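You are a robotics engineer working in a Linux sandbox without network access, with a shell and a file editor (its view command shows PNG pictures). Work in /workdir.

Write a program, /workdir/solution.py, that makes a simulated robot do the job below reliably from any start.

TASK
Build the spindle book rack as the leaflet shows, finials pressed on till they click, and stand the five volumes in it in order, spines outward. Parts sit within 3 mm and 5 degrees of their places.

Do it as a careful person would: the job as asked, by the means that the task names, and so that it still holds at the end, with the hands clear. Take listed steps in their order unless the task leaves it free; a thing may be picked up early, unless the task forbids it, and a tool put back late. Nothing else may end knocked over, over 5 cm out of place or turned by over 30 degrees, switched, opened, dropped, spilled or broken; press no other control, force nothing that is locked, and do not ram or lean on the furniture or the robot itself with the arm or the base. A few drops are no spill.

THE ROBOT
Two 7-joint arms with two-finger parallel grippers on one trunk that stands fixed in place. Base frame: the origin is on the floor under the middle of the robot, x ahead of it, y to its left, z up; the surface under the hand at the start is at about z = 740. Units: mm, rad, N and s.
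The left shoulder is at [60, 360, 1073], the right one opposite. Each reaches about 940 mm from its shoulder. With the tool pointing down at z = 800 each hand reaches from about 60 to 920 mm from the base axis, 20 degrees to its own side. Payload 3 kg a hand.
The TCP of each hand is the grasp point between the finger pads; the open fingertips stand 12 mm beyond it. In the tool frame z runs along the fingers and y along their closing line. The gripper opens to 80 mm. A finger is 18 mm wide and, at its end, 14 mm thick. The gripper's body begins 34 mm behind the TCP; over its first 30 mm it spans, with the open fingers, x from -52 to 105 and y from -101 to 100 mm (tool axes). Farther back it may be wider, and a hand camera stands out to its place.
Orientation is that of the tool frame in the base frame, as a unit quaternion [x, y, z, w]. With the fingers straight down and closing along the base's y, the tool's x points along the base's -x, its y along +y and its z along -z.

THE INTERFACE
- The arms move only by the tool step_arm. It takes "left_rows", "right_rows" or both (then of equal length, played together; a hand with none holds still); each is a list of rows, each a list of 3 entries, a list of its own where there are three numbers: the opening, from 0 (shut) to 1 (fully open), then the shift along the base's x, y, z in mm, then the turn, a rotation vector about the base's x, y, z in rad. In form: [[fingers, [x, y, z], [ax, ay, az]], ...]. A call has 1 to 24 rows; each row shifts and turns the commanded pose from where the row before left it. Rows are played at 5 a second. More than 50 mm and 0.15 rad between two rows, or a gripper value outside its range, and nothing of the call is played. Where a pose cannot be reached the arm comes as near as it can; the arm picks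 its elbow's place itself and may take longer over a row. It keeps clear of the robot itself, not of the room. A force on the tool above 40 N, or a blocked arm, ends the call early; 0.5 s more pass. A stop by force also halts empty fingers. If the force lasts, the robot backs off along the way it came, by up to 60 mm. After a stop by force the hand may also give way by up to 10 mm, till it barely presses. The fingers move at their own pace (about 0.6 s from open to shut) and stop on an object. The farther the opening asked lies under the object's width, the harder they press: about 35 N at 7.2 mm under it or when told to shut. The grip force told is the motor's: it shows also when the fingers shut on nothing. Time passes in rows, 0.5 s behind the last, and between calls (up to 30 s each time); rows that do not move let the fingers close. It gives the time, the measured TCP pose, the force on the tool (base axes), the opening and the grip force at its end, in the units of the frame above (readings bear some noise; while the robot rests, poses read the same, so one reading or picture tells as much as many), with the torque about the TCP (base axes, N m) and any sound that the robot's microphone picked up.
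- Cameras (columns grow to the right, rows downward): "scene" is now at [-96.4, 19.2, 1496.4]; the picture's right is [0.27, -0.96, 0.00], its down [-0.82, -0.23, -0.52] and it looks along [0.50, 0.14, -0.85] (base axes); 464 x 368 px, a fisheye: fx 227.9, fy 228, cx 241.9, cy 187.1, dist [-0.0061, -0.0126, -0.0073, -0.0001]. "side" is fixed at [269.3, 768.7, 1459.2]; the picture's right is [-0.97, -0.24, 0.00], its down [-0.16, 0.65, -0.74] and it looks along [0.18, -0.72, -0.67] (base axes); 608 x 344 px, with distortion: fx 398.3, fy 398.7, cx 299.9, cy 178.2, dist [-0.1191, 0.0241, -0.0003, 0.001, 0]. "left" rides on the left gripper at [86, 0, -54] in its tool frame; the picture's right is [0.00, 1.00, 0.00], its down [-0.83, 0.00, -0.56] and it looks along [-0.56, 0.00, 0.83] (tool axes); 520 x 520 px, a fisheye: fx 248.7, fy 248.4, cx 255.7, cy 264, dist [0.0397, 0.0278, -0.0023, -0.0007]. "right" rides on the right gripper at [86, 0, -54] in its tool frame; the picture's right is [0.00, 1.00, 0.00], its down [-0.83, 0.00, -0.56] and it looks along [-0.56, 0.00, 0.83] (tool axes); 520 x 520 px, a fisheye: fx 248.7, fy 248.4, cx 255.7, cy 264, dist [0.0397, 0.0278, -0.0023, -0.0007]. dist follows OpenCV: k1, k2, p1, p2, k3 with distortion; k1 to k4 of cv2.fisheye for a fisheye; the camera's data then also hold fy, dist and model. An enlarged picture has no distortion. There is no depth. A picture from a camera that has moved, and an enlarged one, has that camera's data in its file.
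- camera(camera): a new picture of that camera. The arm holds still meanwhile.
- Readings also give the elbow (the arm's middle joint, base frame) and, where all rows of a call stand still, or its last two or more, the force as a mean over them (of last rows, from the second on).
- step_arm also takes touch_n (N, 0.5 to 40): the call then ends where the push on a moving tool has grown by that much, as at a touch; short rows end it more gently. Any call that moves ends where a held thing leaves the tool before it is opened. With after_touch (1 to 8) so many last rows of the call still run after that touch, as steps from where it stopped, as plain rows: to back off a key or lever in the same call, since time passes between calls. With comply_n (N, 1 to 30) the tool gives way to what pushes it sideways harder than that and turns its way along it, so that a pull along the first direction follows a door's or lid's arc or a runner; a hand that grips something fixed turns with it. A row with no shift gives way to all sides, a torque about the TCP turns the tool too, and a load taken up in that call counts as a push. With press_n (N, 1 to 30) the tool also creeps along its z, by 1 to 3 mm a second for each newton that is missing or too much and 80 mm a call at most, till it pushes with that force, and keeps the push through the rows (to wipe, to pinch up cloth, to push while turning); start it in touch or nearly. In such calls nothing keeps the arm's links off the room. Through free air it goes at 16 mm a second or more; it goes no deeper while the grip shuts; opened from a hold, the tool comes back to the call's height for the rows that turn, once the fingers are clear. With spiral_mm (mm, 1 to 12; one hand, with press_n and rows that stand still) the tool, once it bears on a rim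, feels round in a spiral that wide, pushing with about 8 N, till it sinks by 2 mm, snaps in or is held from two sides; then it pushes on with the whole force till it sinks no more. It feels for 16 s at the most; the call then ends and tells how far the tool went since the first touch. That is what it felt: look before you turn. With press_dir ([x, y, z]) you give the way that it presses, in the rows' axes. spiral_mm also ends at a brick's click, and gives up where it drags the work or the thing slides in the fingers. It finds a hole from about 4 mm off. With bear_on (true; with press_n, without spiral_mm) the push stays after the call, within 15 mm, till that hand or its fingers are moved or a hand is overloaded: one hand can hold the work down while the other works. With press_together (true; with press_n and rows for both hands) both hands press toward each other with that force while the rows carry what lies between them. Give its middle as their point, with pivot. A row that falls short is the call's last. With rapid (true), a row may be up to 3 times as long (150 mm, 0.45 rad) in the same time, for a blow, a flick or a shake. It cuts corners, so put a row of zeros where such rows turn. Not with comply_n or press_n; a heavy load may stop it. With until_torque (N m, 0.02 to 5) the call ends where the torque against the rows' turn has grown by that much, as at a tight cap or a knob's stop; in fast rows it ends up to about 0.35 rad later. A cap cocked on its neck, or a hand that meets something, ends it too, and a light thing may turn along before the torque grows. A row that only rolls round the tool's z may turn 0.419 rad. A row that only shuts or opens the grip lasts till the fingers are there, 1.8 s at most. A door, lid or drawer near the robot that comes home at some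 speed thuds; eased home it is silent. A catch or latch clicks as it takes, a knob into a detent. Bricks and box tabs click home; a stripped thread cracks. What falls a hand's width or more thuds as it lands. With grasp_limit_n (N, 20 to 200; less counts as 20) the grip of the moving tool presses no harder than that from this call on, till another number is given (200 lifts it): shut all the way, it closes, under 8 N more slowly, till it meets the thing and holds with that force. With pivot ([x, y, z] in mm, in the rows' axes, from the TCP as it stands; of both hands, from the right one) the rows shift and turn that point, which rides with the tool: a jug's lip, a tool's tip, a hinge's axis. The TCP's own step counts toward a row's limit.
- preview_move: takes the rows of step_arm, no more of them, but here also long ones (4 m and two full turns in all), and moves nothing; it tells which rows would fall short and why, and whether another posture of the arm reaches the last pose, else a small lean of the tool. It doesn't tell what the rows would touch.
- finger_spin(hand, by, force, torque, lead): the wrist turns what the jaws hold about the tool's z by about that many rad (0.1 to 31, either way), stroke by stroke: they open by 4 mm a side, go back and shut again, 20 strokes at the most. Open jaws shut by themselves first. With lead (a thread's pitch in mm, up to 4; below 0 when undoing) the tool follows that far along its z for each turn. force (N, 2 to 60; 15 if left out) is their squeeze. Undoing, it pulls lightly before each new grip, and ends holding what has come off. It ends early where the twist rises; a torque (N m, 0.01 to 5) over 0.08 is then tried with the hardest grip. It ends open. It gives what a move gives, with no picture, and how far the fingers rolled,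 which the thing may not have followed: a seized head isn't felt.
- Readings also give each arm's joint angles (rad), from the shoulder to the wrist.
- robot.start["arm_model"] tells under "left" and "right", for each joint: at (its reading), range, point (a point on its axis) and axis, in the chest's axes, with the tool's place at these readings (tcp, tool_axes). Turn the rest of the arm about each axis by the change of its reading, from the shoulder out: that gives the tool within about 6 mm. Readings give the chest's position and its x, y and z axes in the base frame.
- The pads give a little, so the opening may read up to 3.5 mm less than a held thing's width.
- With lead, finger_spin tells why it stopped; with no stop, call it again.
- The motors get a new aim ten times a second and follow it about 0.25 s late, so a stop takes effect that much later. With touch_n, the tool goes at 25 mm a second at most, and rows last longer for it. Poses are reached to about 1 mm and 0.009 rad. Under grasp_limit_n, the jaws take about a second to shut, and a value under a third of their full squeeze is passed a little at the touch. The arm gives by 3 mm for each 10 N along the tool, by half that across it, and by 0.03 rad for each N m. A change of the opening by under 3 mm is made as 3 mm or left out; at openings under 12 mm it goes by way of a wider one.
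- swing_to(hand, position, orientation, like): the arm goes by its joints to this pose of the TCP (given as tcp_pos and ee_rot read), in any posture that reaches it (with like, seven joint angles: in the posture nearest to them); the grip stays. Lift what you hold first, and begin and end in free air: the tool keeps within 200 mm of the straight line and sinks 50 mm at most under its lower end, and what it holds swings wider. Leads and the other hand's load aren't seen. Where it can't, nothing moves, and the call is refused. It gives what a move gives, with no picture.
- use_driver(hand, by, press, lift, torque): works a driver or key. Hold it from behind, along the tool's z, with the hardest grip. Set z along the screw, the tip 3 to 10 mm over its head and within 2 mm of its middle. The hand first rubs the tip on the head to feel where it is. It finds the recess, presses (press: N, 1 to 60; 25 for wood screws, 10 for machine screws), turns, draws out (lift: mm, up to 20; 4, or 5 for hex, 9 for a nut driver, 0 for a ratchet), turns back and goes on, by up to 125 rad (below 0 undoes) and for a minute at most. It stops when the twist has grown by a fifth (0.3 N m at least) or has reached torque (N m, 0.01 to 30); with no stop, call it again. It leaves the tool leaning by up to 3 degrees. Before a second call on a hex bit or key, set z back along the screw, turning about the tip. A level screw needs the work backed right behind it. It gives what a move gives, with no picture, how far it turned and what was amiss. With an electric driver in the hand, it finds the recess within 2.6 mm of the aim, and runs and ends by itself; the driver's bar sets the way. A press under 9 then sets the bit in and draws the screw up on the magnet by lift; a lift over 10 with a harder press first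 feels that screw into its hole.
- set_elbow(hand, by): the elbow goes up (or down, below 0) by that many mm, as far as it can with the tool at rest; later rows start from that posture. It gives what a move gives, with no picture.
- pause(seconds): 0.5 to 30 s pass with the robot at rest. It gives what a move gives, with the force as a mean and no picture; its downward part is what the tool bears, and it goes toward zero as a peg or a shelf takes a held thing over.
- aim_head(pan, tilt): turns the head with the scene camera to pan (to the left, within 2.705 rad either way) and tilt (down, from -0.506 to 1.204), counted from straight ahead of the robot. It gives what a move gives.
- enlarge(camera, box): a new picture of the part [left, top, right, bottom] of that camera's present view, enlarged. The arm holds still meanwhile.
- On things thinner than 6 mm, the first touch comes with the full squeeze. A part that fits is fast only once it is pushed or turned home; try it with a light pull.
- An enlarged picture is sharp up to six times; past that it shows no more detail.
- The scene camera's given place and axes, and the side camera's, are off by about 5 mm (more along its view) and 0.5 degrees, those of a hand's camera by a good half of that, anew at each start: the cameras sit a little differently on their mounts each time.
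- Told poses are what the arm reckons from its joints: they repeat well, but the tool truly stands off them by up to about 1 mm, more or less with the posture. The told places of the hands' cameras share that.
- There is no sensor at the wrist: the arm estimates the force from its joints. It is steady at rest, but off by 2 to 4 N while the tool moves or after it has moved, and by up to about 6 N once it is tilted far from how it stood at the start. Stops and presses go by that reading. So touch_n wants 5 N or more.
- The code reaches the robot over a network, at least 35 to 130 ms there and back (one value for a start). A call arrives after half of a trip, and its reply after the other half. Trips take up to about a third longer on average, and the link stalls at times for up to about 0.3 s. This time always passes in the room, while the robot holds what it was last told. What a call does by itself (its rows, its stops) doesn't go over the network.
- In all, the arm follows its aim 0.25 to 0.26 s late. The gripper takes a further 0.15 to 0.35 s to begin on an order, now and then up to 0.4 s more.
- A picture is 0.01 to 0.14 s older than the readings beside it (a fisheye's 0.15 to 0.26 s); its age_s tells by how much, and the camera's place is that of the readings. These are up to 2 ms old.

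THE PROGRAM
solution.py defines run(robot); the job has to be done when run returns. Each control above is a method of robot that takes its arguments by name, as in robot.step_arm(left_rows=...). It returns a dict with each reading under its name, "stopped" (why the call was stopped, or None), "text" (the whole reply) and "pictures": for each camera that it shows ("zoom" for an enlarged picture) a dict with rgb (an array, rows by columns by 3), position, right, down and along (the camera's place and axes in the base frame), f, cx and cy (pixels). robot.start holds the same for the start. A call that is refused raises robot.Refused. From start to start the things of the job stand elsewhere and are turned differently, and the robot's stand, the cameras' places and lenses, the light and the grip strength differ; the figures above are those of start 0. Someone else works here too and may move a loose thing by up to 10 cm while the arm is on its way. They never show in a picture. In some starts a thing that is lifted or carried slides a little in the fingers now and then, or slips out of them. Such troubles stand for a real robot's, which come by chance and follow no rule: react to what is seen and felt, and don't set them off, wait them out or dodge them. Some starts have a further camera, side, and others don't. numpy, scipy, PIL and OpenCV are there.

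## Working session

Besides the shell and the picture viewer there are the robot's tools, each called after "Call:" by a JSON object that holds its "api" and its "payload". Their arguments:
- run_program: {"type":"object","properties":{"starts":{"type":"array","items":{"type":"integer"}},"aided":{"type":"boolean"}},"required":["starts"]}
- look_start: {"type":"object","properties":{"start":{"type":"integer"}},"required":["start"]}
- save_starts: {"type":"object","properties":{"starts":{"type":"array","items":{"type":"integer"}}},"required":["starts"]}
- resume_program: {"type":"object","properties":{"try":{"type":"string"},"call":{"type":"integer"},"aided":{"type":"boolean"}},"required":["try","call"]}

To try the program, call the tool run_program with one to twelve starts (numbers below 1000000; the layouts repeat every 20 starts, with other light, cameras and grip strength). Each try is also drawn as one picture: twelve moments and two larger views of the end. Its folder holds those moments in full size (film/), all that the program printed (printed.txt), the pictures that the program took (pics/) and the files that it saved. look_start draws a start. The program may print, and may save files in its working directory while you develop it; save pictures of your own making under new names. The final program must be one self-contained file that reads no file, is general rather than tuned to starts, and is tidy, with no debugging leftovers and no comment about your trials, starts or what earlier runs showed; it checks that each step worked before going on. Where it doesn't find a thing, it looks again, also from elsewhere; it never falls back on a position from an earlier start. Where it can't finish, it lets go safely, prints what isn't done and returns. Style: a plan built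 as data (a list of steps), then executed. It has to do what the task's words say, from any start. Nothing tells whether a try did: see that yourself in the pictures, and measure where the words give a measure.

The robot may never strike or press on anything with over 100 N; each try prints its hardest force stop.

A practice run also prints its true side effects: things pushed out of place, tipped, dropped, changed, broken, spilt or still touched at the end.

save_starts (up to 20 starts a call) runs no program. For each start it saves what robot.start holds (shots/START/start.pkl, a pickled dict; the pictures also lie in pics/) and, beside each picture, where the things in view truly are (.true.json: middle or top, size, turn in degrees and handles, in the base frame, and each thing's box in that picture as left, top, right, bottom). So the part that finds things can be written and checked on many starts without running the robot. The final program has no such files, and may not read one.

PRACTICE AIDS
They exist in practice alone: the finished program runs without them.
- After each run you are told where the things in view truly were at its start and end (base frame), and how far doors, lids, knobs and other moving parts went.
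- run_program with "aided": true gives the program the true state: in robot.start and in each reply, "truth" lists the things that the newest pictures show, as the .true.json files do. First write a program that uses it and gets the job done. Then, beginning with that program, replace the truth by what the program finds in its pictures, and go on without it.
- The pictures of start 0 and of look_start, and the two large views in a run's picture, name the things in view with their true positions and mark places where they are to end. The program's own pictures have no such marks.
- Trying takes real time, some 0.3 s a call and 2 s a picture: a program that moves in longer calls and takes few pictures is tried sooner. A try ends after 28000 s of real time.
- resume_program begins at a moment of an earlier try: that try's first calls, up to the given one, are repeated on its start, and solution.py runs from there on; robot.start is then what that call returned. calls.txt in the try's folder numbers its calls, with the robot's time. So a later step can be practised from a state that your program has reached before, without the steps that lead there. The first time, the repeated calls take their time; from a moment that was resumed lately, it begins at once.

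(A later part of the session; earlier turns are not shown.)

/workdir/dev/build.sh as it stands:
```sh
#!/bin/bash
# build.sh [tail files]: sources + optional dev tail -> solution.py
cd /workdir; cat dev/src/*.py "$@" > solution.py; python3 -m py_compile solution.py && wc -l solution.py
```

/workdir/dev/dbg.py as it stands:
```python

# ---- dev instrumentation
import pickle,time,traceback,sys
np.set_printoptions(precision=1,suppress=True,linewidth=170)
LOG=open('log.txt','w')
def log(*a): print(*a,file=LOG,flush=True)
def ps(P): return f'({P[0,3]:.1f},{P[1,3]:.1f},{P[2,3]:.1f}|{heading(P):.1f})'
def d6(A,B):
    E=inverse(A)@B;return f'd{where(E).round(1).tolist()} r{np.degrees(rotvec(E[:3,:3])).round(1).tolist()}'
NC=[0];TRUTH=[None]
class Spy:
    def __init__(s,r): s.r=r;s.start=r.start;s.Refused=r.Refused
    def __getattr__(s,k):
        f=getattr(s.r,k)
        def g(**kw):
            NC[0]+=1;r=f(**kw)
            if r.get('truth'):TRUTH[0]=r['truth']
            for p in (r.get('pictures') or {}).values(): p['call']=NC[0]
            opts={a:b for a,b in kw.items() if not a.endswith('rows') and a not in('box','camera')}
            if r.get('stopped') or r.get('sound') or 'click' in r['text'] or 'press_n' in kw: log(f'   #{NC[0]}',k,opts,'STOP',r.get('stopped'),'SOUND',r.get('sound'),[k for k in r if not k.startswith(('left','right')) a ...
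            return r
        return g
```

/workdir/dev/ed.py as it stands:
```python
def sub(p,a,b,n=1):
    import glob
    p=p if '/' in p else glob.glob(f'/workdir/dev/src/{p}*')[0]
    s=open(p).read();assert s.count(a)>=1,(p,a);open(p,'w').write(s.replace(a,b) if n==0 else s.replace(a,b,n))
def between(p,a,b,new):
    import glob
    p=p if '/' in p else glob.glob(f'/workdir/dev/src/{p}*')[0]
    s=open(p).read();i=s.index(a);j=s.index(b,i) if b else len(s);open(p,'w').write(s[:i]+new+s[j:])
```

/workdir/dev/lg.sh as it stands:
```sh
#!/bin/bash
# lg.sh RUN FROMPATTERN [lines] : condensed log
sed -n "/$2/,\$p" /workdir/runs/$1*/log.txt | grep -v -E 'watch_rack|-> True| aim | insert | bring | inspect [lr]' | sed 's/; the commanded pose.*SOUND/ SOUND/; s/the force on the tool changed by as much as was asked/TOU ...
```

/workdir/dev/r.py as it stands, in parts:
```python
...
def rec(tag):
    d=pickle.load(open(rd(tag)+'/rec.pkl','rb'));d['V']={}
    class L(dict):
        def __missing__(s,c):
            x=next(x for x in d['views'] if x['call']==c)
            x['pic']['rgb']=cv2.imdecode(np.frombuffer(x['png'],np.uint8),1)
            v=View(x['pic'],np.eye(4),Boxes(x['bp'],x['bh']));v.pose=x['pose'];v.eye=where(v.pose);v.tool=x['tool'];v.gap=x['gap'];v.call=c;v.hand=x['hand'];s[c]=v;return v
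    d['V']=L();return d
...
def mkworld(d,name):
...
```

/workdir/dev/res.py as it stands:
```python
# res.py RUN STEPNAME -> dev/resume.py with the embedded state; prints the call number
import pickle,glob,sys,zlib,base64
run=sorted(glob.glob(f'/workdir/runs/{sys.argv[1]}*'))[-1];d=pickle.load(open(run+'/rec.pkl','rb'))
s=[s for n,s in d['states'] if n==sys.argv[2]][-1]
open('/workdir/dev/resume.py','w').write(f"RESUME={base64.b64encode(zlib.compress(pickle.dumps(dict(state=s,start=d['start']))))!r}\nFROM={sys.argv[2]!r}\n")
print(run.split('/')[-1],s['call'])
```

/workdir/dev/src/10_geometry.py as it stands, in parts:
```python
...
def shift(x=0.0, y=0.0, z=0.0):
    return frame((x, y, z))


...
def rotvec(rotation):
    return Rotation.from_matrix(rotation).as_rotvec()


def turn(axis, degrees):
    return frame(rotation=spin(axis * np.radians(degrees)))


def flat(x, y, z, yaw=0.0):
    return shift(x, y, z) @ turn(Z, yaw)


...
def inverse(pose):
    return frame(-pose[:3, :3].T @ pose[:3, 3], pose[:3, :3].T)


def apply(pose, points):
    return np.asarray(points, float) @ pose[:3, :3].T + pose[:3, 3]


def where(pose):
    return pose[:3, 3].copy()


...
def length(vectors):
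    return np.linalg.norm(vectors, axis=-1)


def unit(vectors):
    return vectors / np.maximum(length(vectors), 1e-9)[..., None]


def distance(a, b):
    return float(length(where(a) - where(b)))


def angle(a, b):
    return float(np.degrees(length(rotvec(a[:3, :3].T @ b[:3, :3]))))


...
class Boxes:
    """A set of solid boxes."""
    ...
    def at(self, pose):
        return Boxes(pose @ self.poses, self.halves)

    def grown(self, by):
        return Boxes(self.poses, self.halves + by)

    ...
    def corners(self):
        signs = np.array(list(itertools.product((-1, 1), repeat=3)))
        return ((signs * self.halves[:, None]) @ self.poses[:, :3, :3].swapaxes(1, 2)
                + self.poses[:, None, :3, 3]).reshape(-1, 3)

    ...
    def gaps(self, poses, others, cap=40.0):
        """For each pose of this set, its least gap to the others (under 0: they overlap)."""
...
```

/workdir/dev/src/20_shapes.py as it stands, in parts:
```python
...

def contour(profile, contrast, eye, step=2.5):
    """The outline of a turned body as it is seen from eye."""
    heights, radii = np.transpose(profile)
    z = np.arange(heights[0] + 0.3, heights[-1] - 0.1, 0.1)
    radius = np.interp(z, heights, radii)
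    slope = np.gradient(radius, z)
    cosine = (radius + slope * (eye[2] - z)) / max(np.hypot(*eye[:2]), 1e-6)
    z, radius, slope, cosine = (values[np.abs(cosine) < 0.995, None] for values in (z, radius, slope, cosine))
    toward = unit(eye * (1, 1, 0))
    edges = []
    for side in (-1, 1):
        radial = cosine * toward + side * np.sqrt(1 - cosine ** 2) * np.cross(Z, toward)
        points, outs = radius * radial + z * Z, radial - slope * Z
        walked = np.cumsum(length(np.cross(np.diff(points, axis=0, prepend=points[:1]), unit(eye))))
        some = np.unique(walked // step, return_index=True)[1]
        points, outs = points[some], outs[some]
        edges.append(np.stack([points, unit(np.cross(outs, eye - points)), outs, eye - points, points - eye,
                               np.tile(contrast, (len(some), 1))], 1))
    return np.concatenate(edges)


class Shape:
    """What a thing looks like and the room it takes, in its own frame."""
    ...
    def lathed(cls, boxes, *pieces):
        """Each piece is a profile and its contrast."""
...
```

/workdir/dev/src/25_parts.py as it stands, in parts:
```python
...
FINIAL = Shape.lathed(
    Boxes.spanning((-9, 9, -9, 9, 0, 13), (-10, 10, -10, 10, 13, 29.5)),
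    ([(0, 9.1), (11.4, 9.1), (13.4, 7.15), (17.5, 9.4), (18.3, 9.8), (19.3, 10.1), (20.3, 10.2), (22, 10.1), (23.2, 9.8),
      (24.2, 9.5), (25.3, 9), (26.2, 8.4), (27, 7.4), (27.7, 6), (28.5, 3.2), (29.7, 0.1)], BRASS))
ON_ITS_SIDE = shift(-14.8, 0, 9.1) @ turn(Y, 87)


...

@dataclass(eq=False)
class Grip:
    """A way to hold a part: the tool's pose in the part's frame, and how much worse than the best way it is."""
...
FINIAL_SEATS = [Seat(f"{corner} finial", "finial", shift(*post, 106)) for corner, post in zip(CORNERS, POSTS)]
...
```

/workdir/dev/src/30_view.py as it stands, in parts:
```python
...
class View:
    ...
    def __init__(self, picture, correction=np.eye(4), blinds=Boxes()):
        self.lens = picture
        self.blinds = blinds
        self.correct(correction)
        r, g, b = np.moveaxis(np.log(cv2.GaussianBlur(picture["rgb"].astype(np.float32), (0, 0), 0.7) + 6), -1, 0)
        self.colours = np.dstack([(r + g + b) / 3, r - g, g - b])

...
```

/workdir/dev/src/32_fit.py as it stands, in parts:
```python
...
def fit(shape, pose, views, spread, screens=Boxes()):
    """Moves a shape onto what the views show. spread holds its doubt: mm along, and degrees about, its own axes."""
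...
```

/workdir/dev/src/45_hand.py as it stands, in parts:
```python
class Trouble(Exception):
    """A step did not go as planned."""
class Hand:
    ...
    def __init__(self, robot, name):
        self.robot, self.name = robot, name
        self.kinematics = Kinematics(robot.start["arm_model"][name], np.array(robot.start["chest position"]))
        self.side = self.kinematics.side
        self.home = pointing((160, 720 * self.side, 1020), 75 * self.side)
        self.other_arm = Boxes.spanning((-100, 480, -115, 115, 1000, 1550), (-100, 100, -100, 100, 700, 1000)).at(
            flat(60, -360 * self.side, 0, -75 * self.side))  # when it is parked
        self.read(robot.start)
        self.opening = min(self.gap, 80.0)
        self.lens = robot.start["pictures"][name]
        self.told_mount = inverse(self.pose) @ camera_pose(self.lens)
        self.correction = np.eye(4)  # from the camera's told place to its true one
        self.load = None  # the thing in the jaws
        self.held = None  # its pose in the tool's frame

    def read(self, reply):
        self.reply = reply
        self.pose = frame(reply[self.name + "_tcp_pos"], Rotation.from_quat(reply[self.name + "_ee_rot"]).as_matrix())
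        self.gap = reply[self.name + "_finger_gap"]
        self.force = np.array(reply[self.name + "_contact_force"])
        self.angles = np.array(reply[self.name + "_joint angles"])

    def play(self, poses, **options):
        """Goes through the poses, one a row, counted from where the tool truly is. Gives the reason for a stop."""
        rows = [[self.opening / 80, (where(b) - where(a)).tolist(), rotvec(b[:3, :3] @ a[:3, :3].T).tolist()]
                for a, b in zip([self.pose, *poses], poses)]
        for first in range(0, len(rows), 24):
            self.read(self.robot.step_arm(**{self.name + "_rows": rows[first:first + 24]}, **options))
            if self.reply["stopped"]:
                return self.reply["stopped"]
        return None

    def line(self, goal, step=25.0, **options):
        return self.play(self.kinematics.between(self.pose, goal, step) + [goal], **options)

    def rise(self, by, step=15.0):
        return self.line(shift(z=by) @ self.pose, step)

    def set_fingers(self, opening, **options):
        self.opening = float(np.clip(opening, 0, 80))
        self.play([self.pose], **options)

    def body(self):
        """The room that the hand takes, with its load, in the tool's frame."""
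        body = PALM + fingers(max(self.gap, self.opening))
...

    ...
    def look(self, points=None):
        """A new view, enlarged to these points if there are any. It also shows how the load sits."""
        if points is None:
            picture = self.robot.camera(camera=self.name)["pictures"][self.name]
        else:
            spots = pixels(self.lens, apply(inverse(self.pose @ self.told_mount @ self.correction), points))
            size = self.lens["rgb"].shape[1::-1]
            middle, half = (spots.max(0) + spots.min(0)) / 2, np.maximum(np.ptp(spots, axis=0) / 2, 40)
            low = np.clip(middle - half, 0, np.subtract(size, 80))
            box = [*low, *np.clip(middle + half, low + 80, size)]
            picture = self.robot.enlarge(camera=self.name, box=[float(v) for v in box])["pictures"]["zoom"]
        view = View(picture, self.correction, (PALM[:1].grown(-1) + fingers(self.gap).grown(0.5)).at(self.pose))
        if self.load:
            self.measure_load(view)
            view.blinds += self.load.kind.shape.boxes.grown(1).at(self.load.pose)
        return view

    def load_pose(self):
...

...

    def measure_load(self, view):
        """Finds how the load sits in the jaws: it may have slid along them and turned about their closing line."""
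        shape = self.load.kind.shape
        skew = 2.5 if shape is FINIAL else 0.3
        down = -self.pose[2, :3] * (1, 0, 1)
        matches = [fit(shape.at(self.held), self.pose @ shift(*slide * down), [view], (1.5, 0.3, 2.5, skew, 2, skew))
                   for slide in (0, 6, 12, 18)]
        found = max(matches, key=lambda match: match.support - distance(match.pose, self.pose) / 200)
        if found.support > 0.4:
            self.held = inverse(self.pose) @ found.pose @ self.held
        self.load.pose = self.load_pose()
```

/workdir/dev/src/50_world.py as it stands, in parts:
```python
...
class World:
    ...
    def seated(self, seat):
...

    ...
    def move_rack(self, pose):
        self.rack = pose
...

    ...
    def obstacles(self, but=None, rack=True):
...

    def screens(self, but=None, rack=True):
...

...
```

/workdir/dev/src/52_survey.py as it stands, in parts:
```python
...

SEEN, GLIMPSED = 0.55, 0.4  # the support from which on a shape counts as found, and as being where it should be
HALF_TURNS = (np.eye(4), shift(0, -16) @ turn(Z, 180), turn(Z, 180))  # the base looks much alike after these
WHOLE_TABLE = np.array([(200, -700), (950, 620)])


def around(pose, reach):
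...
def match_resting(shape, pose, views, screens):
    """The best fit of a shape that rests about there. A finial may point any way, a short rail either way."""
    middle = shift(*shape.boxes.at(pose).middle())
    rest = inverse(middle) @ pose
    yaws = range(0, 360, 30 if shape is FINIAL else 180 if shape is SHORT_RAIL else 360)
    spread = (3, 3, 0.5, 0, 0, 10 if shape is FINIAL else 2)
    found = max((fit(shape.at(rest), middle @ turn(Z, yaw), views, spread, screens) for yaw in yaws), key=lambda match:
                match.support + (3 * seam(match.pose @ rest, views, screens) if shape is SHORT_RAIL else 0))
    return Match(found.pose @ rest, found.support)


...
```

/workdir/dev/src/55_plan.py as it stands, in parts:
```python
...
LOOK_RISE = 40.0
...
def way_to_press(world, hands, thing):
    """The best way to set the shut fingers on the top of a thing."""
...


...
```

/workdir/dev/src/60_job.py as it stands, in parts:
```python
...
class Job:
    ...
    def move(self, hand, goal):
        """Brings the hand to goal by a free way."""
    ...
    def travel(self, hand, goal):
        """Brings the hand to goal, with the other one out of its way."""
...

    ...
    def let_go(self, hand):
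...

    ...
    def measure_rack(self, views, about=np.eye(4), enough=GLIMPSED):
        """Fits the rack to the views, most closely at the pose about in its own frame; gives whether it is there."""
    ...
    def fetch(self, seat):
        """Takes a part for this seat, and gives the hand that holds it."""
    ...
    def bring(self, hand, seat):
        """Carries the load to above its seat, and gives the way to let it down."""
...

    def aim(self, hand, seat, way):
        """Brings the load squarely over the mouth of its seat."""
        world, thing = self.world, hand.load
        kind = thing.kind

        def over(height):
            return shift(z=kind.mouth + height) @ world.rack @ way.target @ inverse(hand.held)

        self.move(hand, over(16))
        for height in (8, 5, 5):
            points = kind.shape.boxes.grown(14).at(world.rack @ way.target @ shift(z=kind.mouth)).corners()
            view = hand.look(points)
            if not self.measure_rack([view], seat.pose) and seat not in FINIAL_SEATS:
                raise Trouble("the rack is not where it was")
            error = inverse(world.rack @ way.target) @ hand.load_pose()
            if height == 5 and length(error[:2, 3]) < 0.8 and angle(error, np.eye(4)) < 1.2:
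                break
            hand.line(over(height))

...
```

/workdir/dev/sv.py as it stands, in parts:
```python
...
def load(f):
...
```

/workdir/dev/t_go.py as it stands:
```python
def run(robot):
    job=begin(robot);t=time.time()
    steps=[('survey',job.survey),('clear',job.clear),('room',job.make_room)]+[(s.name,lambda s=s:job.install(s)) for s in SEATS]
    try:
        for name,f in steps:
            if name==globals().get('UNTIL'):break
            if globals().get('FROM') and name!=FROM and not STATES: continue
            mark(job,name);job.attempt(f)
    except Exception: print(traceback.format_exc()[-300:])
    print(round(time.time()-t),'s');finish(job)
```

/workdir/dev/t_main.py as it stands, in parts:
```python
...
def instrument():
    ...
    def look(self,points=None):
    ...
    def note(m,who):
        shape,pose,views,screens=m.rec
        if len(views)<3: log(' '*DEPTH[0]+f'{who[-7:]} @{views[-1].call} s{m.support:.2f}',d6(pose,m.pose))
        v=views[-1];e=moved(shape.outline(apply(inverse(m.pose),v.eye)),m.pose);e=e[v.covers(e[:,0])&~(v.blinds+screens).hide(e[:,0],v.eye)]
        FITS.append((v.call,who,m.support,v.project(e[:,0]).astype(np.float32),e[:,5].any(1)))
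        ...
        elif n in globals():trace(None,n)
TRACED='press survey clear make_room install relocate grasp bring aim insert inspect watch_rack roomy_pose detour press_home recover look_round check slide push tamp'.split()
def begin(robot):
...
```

View /workdir/tmp/o.png

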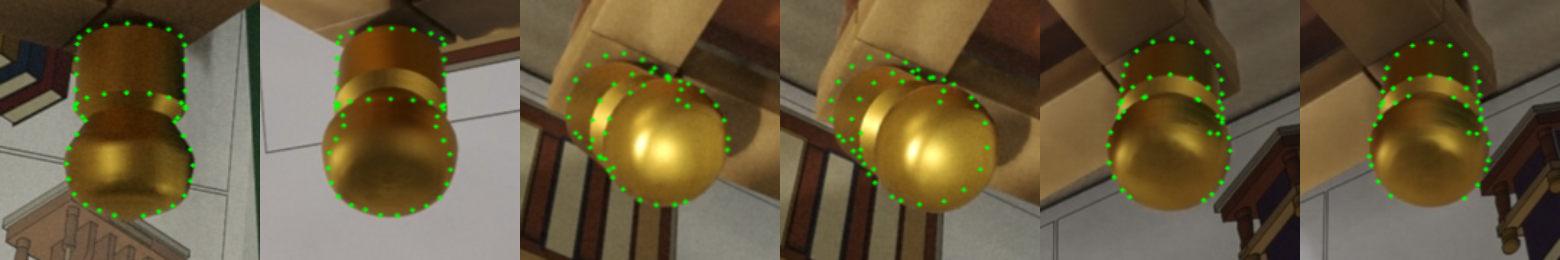

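```bash
cd /workdir && python3 - <<'EOF'
import sys;sys.path.insert(0,'dev')
from ed import *
sub('25',"ON_ITS_SIDE = shift(-14.8, 0, 9.1) @ turn(Y, 87)\n","""BALL = shift(z=20.3)  # where the finial is widest
ON_ITS_SIDE = shift(-14.8, 0, 9.1) @ turn(Y, 87)
PIN = Shape.lathed(Boxes(), ([(0.5, 3.9), (8, 3.9), (10, 2.8)], (0, 0.7, 1.5)))  # as far as it stands over the rails
""")
sub('25',"[(0, 9.1), (11.4, 9.1),","[(0, 9), (11.4, 9),")
sub('25',"(13.4, 7.15), (17.5, 9.4), (18.3, 9.8), (19.3, 10.1), (20.3, 10.2), (22, 10.1), (23.2, 9.8),\n      (24.2, 9.5), (25.3, 9), (26.2, 8.4), (27, 7.4), (27.7, 6), (28.5, 3.2), (29.7, 0.1)]","(13.3, 7.05), (17.3, 9.3), (18.1, 9.7), (19.1, 10), (20.1, 10.1), (21.8, 10), (23, 9.7),\n      (24, 9.4), (25, 8.9), (25.9, 8.3), (26.7, 7.3), (27.4, 5.9), (28.2, 3.2), (29.4, 0.1)]")
sub('25',"(11.4, 9), (13.3","(11.3, 9), (13.3")
sub('25',"shift(z=20.3)","shift(z=20.1)")
sub('25',"shift(-14.8, 0, 9.1)","shift(-14.6, 0, 9)")
sub('20',"def contour(profile, contrast, eye, step=2.5):","def contour(profile, contrast, eye):")
sub('20',"np.unique(walked // step, return_index=True)","np.unique(walked // min(2.5, np.ptp(heights) / 10), return_index=True)")
between('45',"    def measure_load",None,'''    def measure_load(self, view):
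        """Finds how the load sits in the jaws: it may have slid along them and turned about their closing line."""
        shape = self.load.kind.shape
        if shape is FINIAL:
            pivot = self.held @ BALL
            starts = [turn(Y, swing) for swing in (0, -15, 15)]
            spread = (0.4 if view.enlarged else 0, 0.5, 2, 2.5, 5, 0)
        else:
            pivot = np.eye(4)
            starts = [shift(*-slide * self.pose[2, :3] * (1, 0, 1)) for slide in (0, 6, 12, 18)]
            spread = (1.5, 0.3, 2.5, 0.3, 2, 0.3)
        shape, before = shape.at(inverse(pivot) @ self.held), self.pose @ pivot
        found = max((fit(shape, before @ start, [view], spread) for start in starts),
                    key=lambda match: match.support - (distance(match.pose, before) + angle(match.pose, before) / 2) / 200)
        if found.support > GLIMPSED:
            self.held = inverse(self.pose) @ found.pose @ inverse(pivot) @ self.held
        self.load.pose = self.load_pose()


''')
sub('30',"        self.lens = picture\n","        self.lens = picture\n        self.enlarged = picture.get(\"model\") != \"fisheye\"\n")
sub('52',"SEEN, GLIMPSED = 0.55, 0.4  # the support from which on a shape counts as found, and as being where it should be\n","")
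sub('32',"@dataclass\nclass Match:","SEEN, GLIMPSED = 0.55, 0.4  # the support from which on a shape counts as found, and as being where it should be\n\n\n@dataclass\nclass Match:")
sub('52',"spread = (3, 3, 0.5, 0, 0, 10 if shape is FINIAL else 2)","spread = (3, 3, 0, 0, 0, 10) if shape is FINIAL else (3, 3, 0.5 * views[0].enlarged, 0, 0, 2)")
sub('45',"        self.load = None  # the thing in the jaws\n","        self.clicks = 0  # how many it has heard\n        self.load = None  # the thing in the jaws\n")
sub('45',"""            if self.reply["stopped"]:
""","""            self.clicks += any(sound in str(self.reply.get("heard")) for sound in ("snap", "click"))
            if self.reply["stopped"]:
""")
between('60',"    def aim(self",None,'''    def over(self, hand, way, height):
        """The tool's pose that holds the load that far over its seat."""
        return shift(z=height) @ self.world.rack @ way.target @ inverse(hand.held)

    def look_at_mouth(self, hand, way):
        kind = hand.load.kind
        return hand.look(kind.shape.boxes.grown(14).at(self.world.rack @ way.target @ shift(z=kind.mouth)).corners())

    def measure_pin(self, views, seat):
        """Shifts the rack to where the views show the pin of this finial's seat; gives whether they do."""
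        world = self.world
        found = fit(PIN, world.rack @ seat.pose, views, (2.5, 2.5, 1, 0, 0, 0))
        if found.support > GLIMPSED:
            world.move_rack(found.pose @ inverse(seat.pose))
        return found.support > GLIMPSED

    def aim(self, hand, seat, way):
        """Brings the load squarely over the mouth of its seat."""
        world, mouth = self.world, hand.load.kind.mouth
        self.move(hand, self.over(hand, way, mouth + 16))
        views = []
        if seat in FINIAL_SEATS:
            for aside in (-25, 25):
                pose = self.over(hand, way, mouth + 16) @ shift(y=aside)
                if hand.body().gaps(pose, world.obstacles(hand.load))[0] > 6:
                    hand.line(pose)
                    views.append(self.look_at_mouth(hand, way))
            hand.line(self.over(hand, way, mouth + 16))
        for height in (8, 5, 5):
            views.append(self.look_at_mouth(hand, way))
            if not (self.measure_pin(views, seat) if seat in FINIAL_SEATS else self.measure_rack(views[-1:], seat.pose)):
                raise Trouble("the rack is not where it was")
            error = inverse(world.rack @ way.target) @ hand.load_pose()
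            if height == 5 and length(error[:2, 3]) < 0.8 and angle(error, np.eye(4)) < 1.2:
                break
            hand.line(self.over(hand, way, mouth + height))

    def insert(self, hand, way):
        """Lets the load down into its seat, and gives whether it went in."""
        mouth, target = hand.load.kind.mouth, self.over(hand, way, 0)
        hand.line(shift(z=mouth + 2) @ target)
        hand.line(shift(z=way.release) @ target, 4, touch_n=14)
        return hand.pose[2, 3] - target[2, 3] < max(mouth - 4, way.release + 2)

    def push_on(self, hand, way):
        """Eases a finial onto its pin, keeping its ball over its mouth, and pushes it home; gives whether it went on."""
        mouth, target = hand.load.kind.mouth, self.over(hand, way, 0)
        for height in (mouth - 2, mouth - 4, mouth - 6):
            hand.line(shift(z=height) @ target, 2, touch_n=8)
            self.look_at_mouth(hand, way)
            lean = where(hand.load_pose() @ BALL) - where(hand.load_pose())
            log('    lean',lean,hand.force,(hand.pose[2,3]-target[2,3]).round(1),where(inverse(self.world.rack@way.target)@hand.load_pose()))
            if length(lean[:2]) > 0.9:
                target = shift(*-lean[:2]) @ target
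                hand.line(shift(*-lean[:2]) @ hand.pose)
        hand.line(target, 2, touch_n=12)
        log('    down',hand.force,(hand.pose[2,3]-target[2,3]).round(1))
        if hand.pose[2, 3] - target[2, 3] > 3.5:
            return False
        hand.line(shift(z=-11) @ target, 1.5, touch_n=28)
        log('    pushed',hand.force,(hand.pose[2,3]-target[2,3]).round(1),hand.clicks)
        return True

    def inspect(self, hand, seat):
        """How the part in this seat is off its place, or None if it is not seen there."""
        world, thing = self.world, self.world.seated(seat)
        view = hand.look(thing.kind.shape.boxes.grown(25).at(thing.pose).corners())
        self.measure_rack([view], seat.pose)
        found = fit(thing.kind.shape, thing.pose, [view], (1, 1, 3, 1, 1, 1), world.screens(thing))
        return inverse(thing.pose) @ found.pose if found.support > GLIMPSED else None

    def press(self, seat, force):
        """Presses a part home with the shut fingers, and gives whether it clicked."""
        world, thing = self.world, self.world.seated(seat)
        way = way_to_press(world, self.hands, thing)
        if way.cost == np.inf:
            raise Trouble(f"there is no room to press on the {seat.name}")
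        hand, tool = way.hand, inverse(world.rack) @ way.tool
        hand.set_fingers(0)
        self.travel(hand, shift(z=LOOK_RISE) @ way.tool)
        self.inspect(hand, seat)
        hand.line(shift(z=12) @ world.rack @ tool)
        hand.line(shift(z=-14) @ world.rack @ tool, 1.5, touch_n=force)
        log('   pressed',hand.force,(hand.pose[2,3]-way.tool[2,3]).round(1),hand.clicks)
        hand.rise(LOOK_RISE)
        self.inspect(hand, seat)

    def install(self, seat):
        hand = next((hand for hand in self.hands if hand.load), None) or self.fetch(seat)
        clicks = hand.clicks
        for _ in range(3):
            way = self.bring(hand, seat)
            self.aim(hand, seat, way)
            if self.push_on(hand, way) if seat in FINIAL_SEATS else self.insert(hand, way):
                break
            hand.rise(20)
        else:
            raise Trouble(f"the {seat.name} does not go in")
        thing = self.let_go(hand)
        thing.seat, thing.pose = seat, self.world.rack @ seat.pose
        self.inspect(hand, seat)
        if seat in FINIAL_SEATS and hand.clicks == clicks:
            self.press(seat, 32)
''')
sub('dev/dbg.py',"""r.get('stopped') or r.get('sound') or 'click' in r['text']""","r.get('stopped') or 'heard' in r['text']")
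between('dev/dbg.py',"'SOUND',r.get('sound')","\n","'SOUND',r.get('heard'),r['text'][r['text'].find('heard'):][:40] if 'heard' in r['text'] else '')")
sub('dev/t_main.py',"'press survey","'press push_on survey")
EOF
sed -n '/def note/,/FITS.append/p' dev/t_main.py | head -3; sed -i "s/if len(views)<3: log/if len(views)<3 or who=='measure_pin': log/" dev/t_main.py
python3 dev/res.py 026 'back left finial' && dev/build.sh dev/dbg.py dev/t_main.py dev/resume.py dev/t_go.py
```

```text
    def note(m,who):
        shape,pose,views,screens=m.rec
        if len(views)<3: log(' '*DEPTH[0]+f'{who[-7:]} @{views[-1].call} s{m.support:.2f}',d6(pose,m.pose))
026_start44 315
1835 solution.py
```

Call:
{"api": "resume_program", "payload": {"try": "026_start44", "call": 315, "aided": true}}

```text
start 44: the program ran to its end; ended at 681 s after 106 calls; force stops 0; side effects: rack finial1 is still touched; picture: runs/028_start44/film.png
truly, at the start (base frame, mm): rack base middle [531.0, 10.0, 757.0], turned -86.0 degrees; spindle middle [597.0, -169.0, 796.0], turned -6.0 degrees; spindle middle [592.0, -219.0, 796.0], turned -6.0 degrees; spindle middle [587.0, -268.0, 796.0], turned -6.0 degrees; spindle middle [582.0, -318.0, 796.0], turned -6.0 degrees; long rail middle [408.0, 46.0, 747.0], turned -85.0 degrees; short rail middle [321.0, 140.0, 747.0], turned 169.0 degrees; short rail middle [302.0, -346.0, 747.0], turned -7.0 degrees; divider middle [459.0, -204.0, 784.0], turned -90.0 degrees; divider middle [459.0, -252.0, 784.0], turned -90.0 degrees; divider middle [459.0, -300.0, 784.0], turned -90.0 degrees; divider middle [459.0, -348.0, 784.0], turned -90.0 degrees; red volume middle [557.0, 336.0, 817.0], turned -89.0 degrees; blue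 volume middle [424.0, 234.0, 817.0], turned -89.0 degrees; yellow volume middle [559.0, 270.0, 817.0], turned -89.0 degrees; green volume middle [561.0, 204.0, 817.0], turned -89.0 degrees
truly, at the end (base frame, mm): rack base middle [508.0, 9.0, 757.0], turned -86.0 degrees; spindle middle [459.0, -97.0, 808.0], turned 19.0 degrees; spindle middle [445.0, 107.0, 808.0], turned 34.0 degrees; spindle middle [570.0, -89.0, 808.0], turned 18.0 degrees; spindle middle [557.0, 114.0, 808.0], turned 34.0 degrees; long rail middle [564.0, 12.0, 839.0], turned -86.0 degrees; short rail middle [502.0, 110.0, 839.0], turned -86.0 degrees; short rail middle [515.0, -93.0, 839.0], turned -86.0 degrees; divider middle [495.0, 68.0, 796.0], turned -86.0 degrees; divider middle [498.0, 28.0, 796.0], turned -86.0 degrees; divider middle [501.0, -11.0, 796.0], turned -86.0 degrees; divider middle [503.0, -51.0, 796.0], turned -86.0 degrees; red volume middle [557.0, 336.0, 817.0], turned -89.0 degrees; blue volume middle [424.0, 234.0, 817.0], turned -89.0 degrees; yellow volume middle [559.0, 270.0, 817.0], turned -89.0 degrees; green volume middle [561.0, 204.0, 817.0], turned -89.0 degrees
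   way = self.bring(hand, seat)
  File "solution.py", line 1750, in g
    try: r=f(*a,**k)
           ~^^^^^^^^
  File "solution.py", line 1582, in bring
    raise Trouble(f"there is no room for the hand at the {seat.name}")
<run_path>.Trouble: there is no room for the hand at the back right finial

119 s
```

```bash
cd /workdir && dev/lg.sh 028 'grasp finial(355' 75 130 | sed 's/step_arm//; s/(right hand)//; s/(left hand)//'
```

```text
 #329 grasp finial(355.4,-22.5,749.0|118.9) Way[right c5.6 [346.0, -5.0, 756.0] yaw119 lean[0.0, 54.0] rel0.0]
  resting @336 s0.73 d[-0.1, 1.6, -1.5] r[-0.0, 0.0, 0.0]
  -> None gap17.4 
   load @343 s0.56 d[-4.5, -0.4, -1.3] r[0.2, 11.6, -0.0]
   re_rack @343 s0.58 d[0.2, -4.0, 0.4] r[0.0, 0.0, 0.5] T[-0.5, -0.7, 1.0] y-0 t0
  -> Way[right c3.9 [557.0, 110.0, 865.0] yaw49 lean[0.0, -33.0] rel0]  
  load @346 s0.83 d[1.2, 0.1, 0.4] r[-0.5, -3.2, -0.0]
  load @348 s0.86 d[1.6, 1.2, 0.5] r[1.4, -4.2, -0.0]
  load @350 s0.77 d[-0.1, -0.1, -0.1] r[-0.4, 1.0, 0.0]
  ure_pin @350 s0.73 d[-0.9, 1.8, 0.3] r[0.0, 0.0, 0.0]
  load @352 s0.84 d[0.2, 0.0, 0.2] r[0.2, 0.0, 0.0]
  ure_pin @352 s0.74 d[-0.0, -0.2, 0.2] r[0.0, 0.0, 0.0]
 #352 push_on right Way[right c3.9 [557.0, 110.0, 865.0] yaw49 lean[0.0, -33.0] rel0]
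  load @354 s0.83 d[1.2, -0.5, -0.2] r[-0.9, -2.6, -0.0]
    lean [-0.9 -0.5 20.1] [-2.4 -1.   7.3] 10.9 [ 1.8  0.2 10.8]
   #356  {'touch_n': 8} STOP stopped in row 4 : TOUCH SOUND None 
  load @357 s0.85 d[-0.0, 0.2, 0.4] r[0.3, 0.7, 0.0]
    lean [-0.8 -0.5 20.1] [-1.5  0.7  2.6] 10.6 [ 2.6 -0.2 10.9]
   #358  {'touch_n': 8} STOP stopped in row 5 : TOUCH SOUND None 
  load @359 s0.85 d[0.1, -0.2, -0.2] r[-0.0, 0.4, -0.0]
    lean [-0.6 -0.4 20.1] [-1.7  1.   3.7] 10.6 [ 2.8 -0.2 10.6]
   #360  {'touch_n': 12} STOP stopped in row 6 : TOUCH SOUND None 
    down [-2.2  0.6  4.2] 10.2
  -> False  
   load @363 s0.75 d[-2.3, 0.1, -0.2] r[0.1, 6.5, 0.0]
   re_rack @363 s0.59 d[-0.1, -3.0, 0.5] r[0.0, 0.0, -0.5] T[0.9, -1.6, 0.1] y0 t0
  -> Way[right c4.1 [552.0, 111.0, 866.0] yaw34 lean[-0.0, -37.0] rel0]  
  load @366 s0.86 d[1.2, -0.1, 0.1] r[-0.0, -3.2, 0.0]
  load @368 s0.90 d[-0.3, 0.2, 0.2] r[0.2, 1.2, -0.0]
  load @370 s0.92 d[0.9, -0.0, 0.1] r[0.3, -2.2, 0.0]
  ure_pin @370 s0.76 d[0.5, 2.1, -0.6] r[0.0, 0.0, 0.0]
  load @372 s0.89 d[-0.5, 0.2, -0.1] r[0.1, 1.7, -0.0]
  ure_pin @372 s0.77 d[-0.0, -0.1, 0.0] r[0.0, 0.0, 0.0]
  load @374 s0.91 d[0.2, -0.2, 0.2] r[-0.4, -0.4, 0.0]
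  ure_pin @374 s0.77 d[-0.0, -0.1, 0.1] r[0.0, 0.0, 0.0]
 #375 push_on right Way[right c4.1 [552.0, 111.0, 866.0] yaw34 lean[-0.0, -37.0] rel0]
  load @377 s0.88 d[0.8, 0.3, -0.2] r[0.1, -2.0, -0.0]
    lean [-0.6 -0.5 20.1] [-1.9 -1.8  0.4] 7.4 [ 0.6 -0.1  7.3]
  load @379 s0.89 d[0.1, -0.0, 0.3] r[0.0, -0.0, 0.0]
    lean [-0.6 -0.4 20.1] [-1.8 -0.6  0.2] 6.4 [ 0.7 -0.3  6.5]
  load @381 s0.90 d[-0.3, -0.2, 0.1] r[0.1, 1.2, -0.0]
    lean [-0.2 -0.1 20.1] [-2.2 -0.4  0.5] 3.8 [0.9 0.2 4. ]
    down [-1.8 -1.5  3.9] 2.1
   #383  {'touch_n': 28} STOP None SOUND snap heard: snap
    pushed [-2.1 -3.4 24.2] 0.3 1
  re_rack @386 s0.74 d[0.1, -0.1, 0.2] r[0.0, 0.0, 0.4] T[-1.6, -0.8, 0.4] y-0 t0
  inspect @386 s0.83 d[-0.9, 1.5, 0.1] r[-0.5, -0.4, -0.0]
  -> (-0.9,1.5,0.1|0.0)  
#386 install back right finial
 #386 grasp finial(302.4,-160.9,747.8|-42.4) Way[left c6.4 [317.0, -174.0, 755.0] yaw-42 lean[-0.0, 48.0] rel0.0]
  resting @393 s0.81 d[-0.0, 2.6, -0.4] r[-1.0, 0.0, 0.1]
  -> None gap17.7 
   load @399 s0.75 d[-1.0, -0.4, -0.8] r[-0.6, 3.0, -0.0]
   re_rack @399 s0.55 d[-1.0, -2.4, -1.2] r[0.0, 0.0, -0.2] T[0.9, -1.6, 1.6] y-0 t0
  -> Way[left c4.2 [570.0, -82.0, 867.0] yaw-56 lean[-0.0, -39.0] rel0]  
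  load @402 s0.88 d[1.2, 1.0, 0.6] r[0.6, -3.7, -0.0]
  load @404 s0.84 d[-0.0, 0.1, -0.0] r[-0.7, -0.2, -0.0]
  ure_pin @404 s0.68 d[7.4, 4.9, -1.4] r[0.0, 0.0, 0.0]
  load @406 s0.84 d[-1.1, 0.2, -0.3] r[-0.1, 2.6, 0.0]
  ure_pin @406 s0.62 d[0.2, -0.1, -0.0] r[0.0, 0.0, 0.0]
  load @408 s0.85 d[-0.1, 0.1, 0.3] r[0.1, 0.2, -0.0]
  ure_pin @408 s0.64 d[-1.9, -1.7, 0.6] r[0.0, 0.0, 0.0]
 #409 push_on left Way[left c4.2 [570.0, -82.0, 867.0] yaw-56 lean[-0.0, -39.0] rel0]
   #410  {'touch_n': 8} STOP stopped in row 5 : TOUCH SOUND None 
  load @411 s0.81 d[-0.2, -0.4, -0.3] r[-0.6, 0.2, 0.1]
    lean [ 0.2  0.  20.1] [ 1.7 -1.2  0.7] 11.4 [ 0.7 -0.4 11. ]
   #412  {'touch_n': 8} STOP stopped in row 4 : TOUCH SOUND None 
  load @413 s0.83 d[0.7, -0.1, 0.0] r[-0.1, -1.9, 0.0]
    lean [-0.3  0.8 20.1] [ 0.2 -1.   1.8] 11.4 [ 1.6 -0.1 11.2]
   #414  {'touch_n': 8} STOP stopped in row 5 : TOUCH SOUND None 
  load @415 s0.84 d[-0.0, 0.1, 0.1] r[0.3, 0.0, -0.0]
    lean [-0.4  0.7 20.1] [ 1.1 -1.7  1. ] 11.3 [ 1.2 -0.4 11.2]
   #416  {'touch_n': 12} STOP stopped in row 5 : TOUCH SOUND None 
    down [ 1.8 -2.9  1.5] 11.1
  -> False  
```

```bash
cd /workdir && python3 dev/r.py 028_start44 346 348 350 402 404 411
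```

```text
(no output)
```

View /workdir/tmp/o.png

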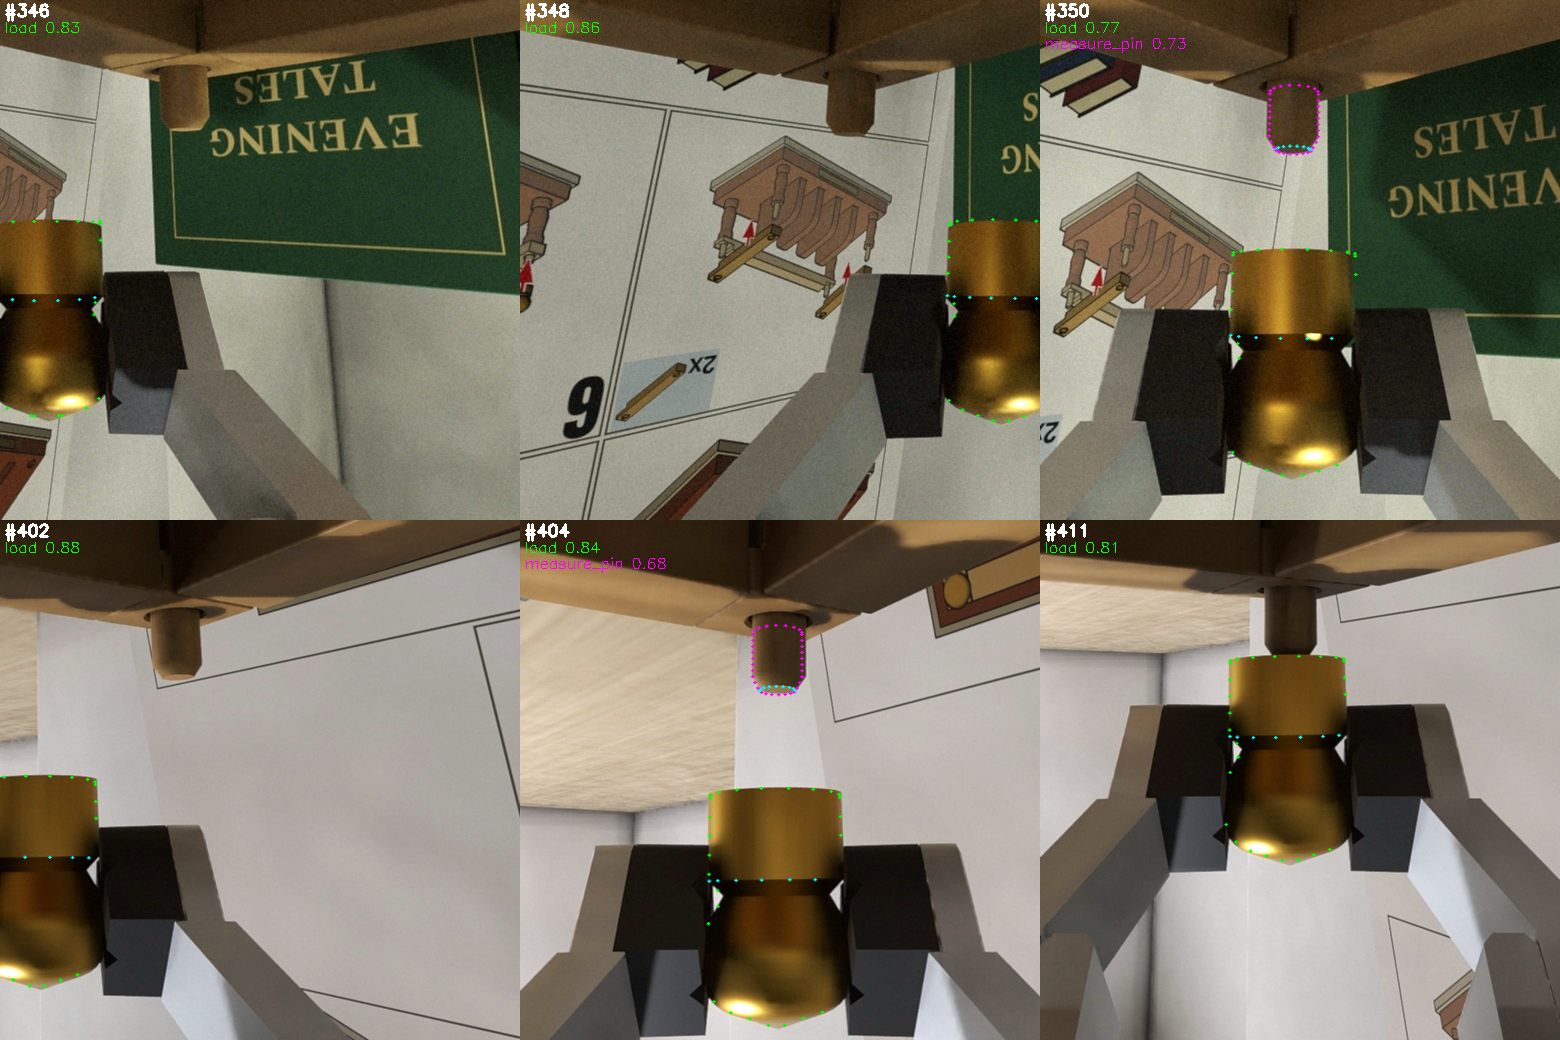

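```bash
cd /workdir && cat > tmp/t9.py <<'EOF'
import sys;sys.path.insert(0,'/workdir/dev')
from r import *
def d6(A,B):
    E=inverse(A)@B;return f'd{where(E).round(1).tolist()} r{np.degrees(rotvec(E[:3,:3])).round(1).tolist()}'
d=rec('028');W,h=mkworld(d,'back right finial')
true=flat(508,8.6,740,-86)
for k,cs in ((0,(346,348,350,352,366,368,370,372,374)),(1,(402,404,406,408))):
    P=true@FINIAL_SEATS[k].pose
    for c in cs:
        v=d['V'][c];yaw=np.degrees(np.arctan2(*(-d['V'][cs[-1]].tool[1::-1,0])));Q=flat(*where(P),yaw)
        m=fit(PIN,Q,[v],(0,3,1.5,0,0,0));e=apply(inverse(Q),v.eye)
        print(c,round(m.support,2),d6(Q,m.pose),'eye',e.round(1),'age',v.lens.get('age_s'))
EOF
python3 tmp/t9.py; sed -n '400,405p' runs/028*/calls.txt
```

```text
346 0.76 d[0.0, 0.2, 0.4] r[0.0, 0.0, 0.0] eye [-91.6 -48.8  20.9] age 0.225
348 0.81 d[0.0, 1.3, -0.1] r[0.0, 0.0, 0.0] eye [-105.5   -1.1   26.2] age 0.212
350 0.82 d[0.0, 0.3, -0.3] r[0.0, 0.0, 0.0] eye [-99.9 -26.8  33.4] age 0.236
352 0.82 d[0.0, 0.8, -0.3] r[0.0, 0.0, 0.0] eye [-98.8 -27.4  24.2] age 0.22
366 0.78 d[0.0, -0.1, -0.5] r[0.0, 0.0, 0.0] eye [-103.8  -22.1   23.8] age 0.222
368 0.79 d[0.0, 0.9, -0.0] r[0.0, 0.0, 0.0] eye [-105.1   27.5   28.5] age 0.242
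370 0.81 d[0.0, 0.9, -0.4] r[0.0, 0.0, 0.0] eye [-103.7    1.5   26.4] age 0.233
372 0.82 d[0.0, 0.7, -0.1] r[0.0, 0.0, 0.0] eye [-104.8   -0.1   21.7] age 0.23
374 0.85 d[0.0, 0.9, -0.3] r[0.0, 0.0, 0.0] eye [-103.2    1.1   16.2] age 0.238
402 0.78 d[-0.0, -0.4, -1.6] r[0.0, 0.0, 0.0] eye [-114.9  -24.1   29.9] age 0.245
404 0.78 d[-0.0, 1.3, -1.8] r[0.0, 0.0, 0.0] eye [-116.4   -0.1   36.6] age 0.233
406 0.76 d[-0.0, 0.3, -2.0] r[0.0, 0.0, 0.0] eye [-107.6    0.3   27.2] age 0.254
408 0.78 d[-0.0, 0.6, -1.6] r[0.0, 0.0, 0.0] eye [-106.1    0.1   20.8] age 0.251
400 660.8 s step_arm
401 661.7 s step_arm
402 661.8 s enlarge
403 662.8 s step_arm
404 662.9 s enlarge
405 663.9 s step_arm
```

```bash
cd /workdir; python3 - <<'EOF'
import sys;sys.path.insert(0,'dev')
from ed import *
sub('45','''        if points is None:
            picture''','''        self.read(self.robot.pause(seconds=0.5))  # pictures lag, so the arm must have come to rest
        if points is None:
            picture''')
between('45',"    def measure_load",None,'''    def measure_load(self, view):
        """Finds how the load sits in the jaws: it may have slid along them and turned about their closing line."""
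        shape = self.load.kind.shape
        if shape is FINIAL:
            pivot, spread = self.held @ BALL, (3, 0.7, 2, 2.5, 6, 0)
            starts = [turn(Y, swing) for swing in (0, -15, 15)]
        else:
            pivot, spread = np.eye(4), (1.5, 0.3, 2.5, 0.3, 2, 0.3)
            starts = [shift(*-slide * self.pose[2, :3] * (1, 0, 1)) for slide in (0, 6, 12, 18)]
        before = self.pose @ pivot
        found = max((fit(shape.at(inverse(pivot) @ self.held), before @ start, [view], spread) for start in starts),
                    key=lambda match: match.support - (distance(match.pose, before) + angle(match.pose, before) / 2) / 200)
        change = inverse(before) @ found.pose
        if shape is FINIAL:  # only its size tells how far it is from the camera, and not well
            log('      raw depth',change[0,3].round(1))
            change[0, 3] *= abs(change[0, 3] - 1) > 3
        if found.support > GLIMPSED and (view.enlarged or shape is not FINIAL):
            self.held = pivot @ change @ inverse(pivot) @ self.held
        self.load.pose = self.load_pose()


''')
between('60',"    def push_on","    def inspect",'''    def push_on(self, hand, way):
        """Feels a finial onto its pin, along the camera's line of sight, and pushes it home; gives whether it went on."""
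        mouth, target = hand.load.kind.mouth, self.over(hand, way, 0)
        sight = unit(np.cross(target[:3, 1], Z))
        for off in (0, 1.6, -1.6, 3.2, -3.2):
            tool = shift(*off * sight) @ target
            hand.line(shift(z=mouth + 3) @ tool)
            hand.line(tool, 2, touch_n=7)
            log('    down',off,hand.force,(hand.pose[2,3]-target[2,3]).round(1),(where(hand.pose)-where(tool))@sight)
            if hand.pose[2, 3] - target[2, 3] < 3.2:
                hand.line(shift(z=-11) @ tool, 1.5, touch_n=28)
                log('    pushed',hand.force,(hand.pose[2,3]-target[2,3]).round(1),hand.clicks)
                return True
            hand.rise(target[2, 3] + mouth + 3 - hand.pose[2, 3])
        return False

''')
EOF
dev/build.sh dev/dbg.py dev/t_main.py dev/resume.py dev/t_go.py
```

```text
1835 solution.py
```

Call:
{"api": "resume_program", "payload": {"try": "026_start44", "call": 315, "aided": true}}

```text
start 44: the program ran to its end; ended at 755 s after 143 calls; force stops 0; side effects: none; picture: runs/029_start44/film.png
truly, at the start (base frame, mm): rack base middle [531.0, 10.0, 757.0], turned -86.0 degrees; spindle middle [597.0, -169.0, 796.0], turned -6.0 degrees; spindle middle [592.0, -219.0, 796.0], turned -6.0 degrees; spindle middle [587.0, -268.0, 796.0], turned -6.0 degrees; spindle middle [582.0, -318.0, 796.0], turned -6.0 degrees; long rail middle [408.0, 46.0, 747.0], turned -85.0 degrees; short rail middle [321.0, 140.0, 747.0], turned 169.0 degrees; short rail middle [302.0, -346.0, 747.0], turned -7.0 degrees; divider middle [459.0, -204.0, 784.0], turned -90.0 degrees; divider middle [459.0, -252.0, 784.0], turned -90.0 degrees; divider middle [459.0, -300.0, 784.0], turned -90.0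 degrees; divider middle [459.0, -348.0, 784.0], turned -90.0 degrees; red volume middle [557.0, 336.0, 817.0], turned -89.0 degrees; blue volume middle [424.0, 234.0, 817.0], turned -89.0 degrees; yellow volume middle [559.0, 270.0, 817.0], turned -89.0 degrees; green volume middle [561.0, 204.0, 817.0], turned -89.0 degrees
truly, at the end (base frame, mm): rack base middle [508.0, 9.0, 757.0], turned -86.0 degrees; spindle middle [459.0, -97.0, 808.0], turned 19.0 degrees; spindle middle [445.0, 106.0, 808.0], turned 34.0 degrees; spindle middle [571.0, -89.0, 808.0], turned 19.0 degrees; spindle middle [557.0, 114.0, 808.0], turned 34.0 degrees; long rail middle [564.0, 13.0, 839.0], turned -86.0 degrees; short rail middle [502.0, 110.0, 839.0], turned -86.0 degrees; short rail middle [515.0, -93.0, 839.0], turned -86.0 degrees; divider middle [495.0, 68.0, 796.0], turned -86.0 degrees; divider middle [498.0, 28.0, 796.0], turned -86.0 degrees; divider middle [501.0, -11.0, 796.0], turned -86.0 degrees; divider middle [503.0, -51.0, 796.0], turned -86.0 degrees; red volume middle [557.0, 336.0, 817.0], turned -89.0 degrees; blue volume middle [424.0, 234.0, 817.0], turned -89.0 degrees; yellow volume middle [559.0, 270.0, 817.0], turned -89.0 degrees; green volume middle [561.0, 204.0, 817.0], turned -89.0 degrees
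hand is self.hands[0]])
    ~~~~~~~~~^^^^^^^^^^^^^^^^^^^^^^^^^^^^^^^^^^^
  File "solution.py", line 1349, in park
    self.move(hand, hand.home)
    ~~~~~~~~~^^^^^^^^^^^^^^^^^
  File "solution.py", line 1341, in move
    raise Trouble("there is no free way")
<run_path>.Trouble: there is no free way

128 s
```

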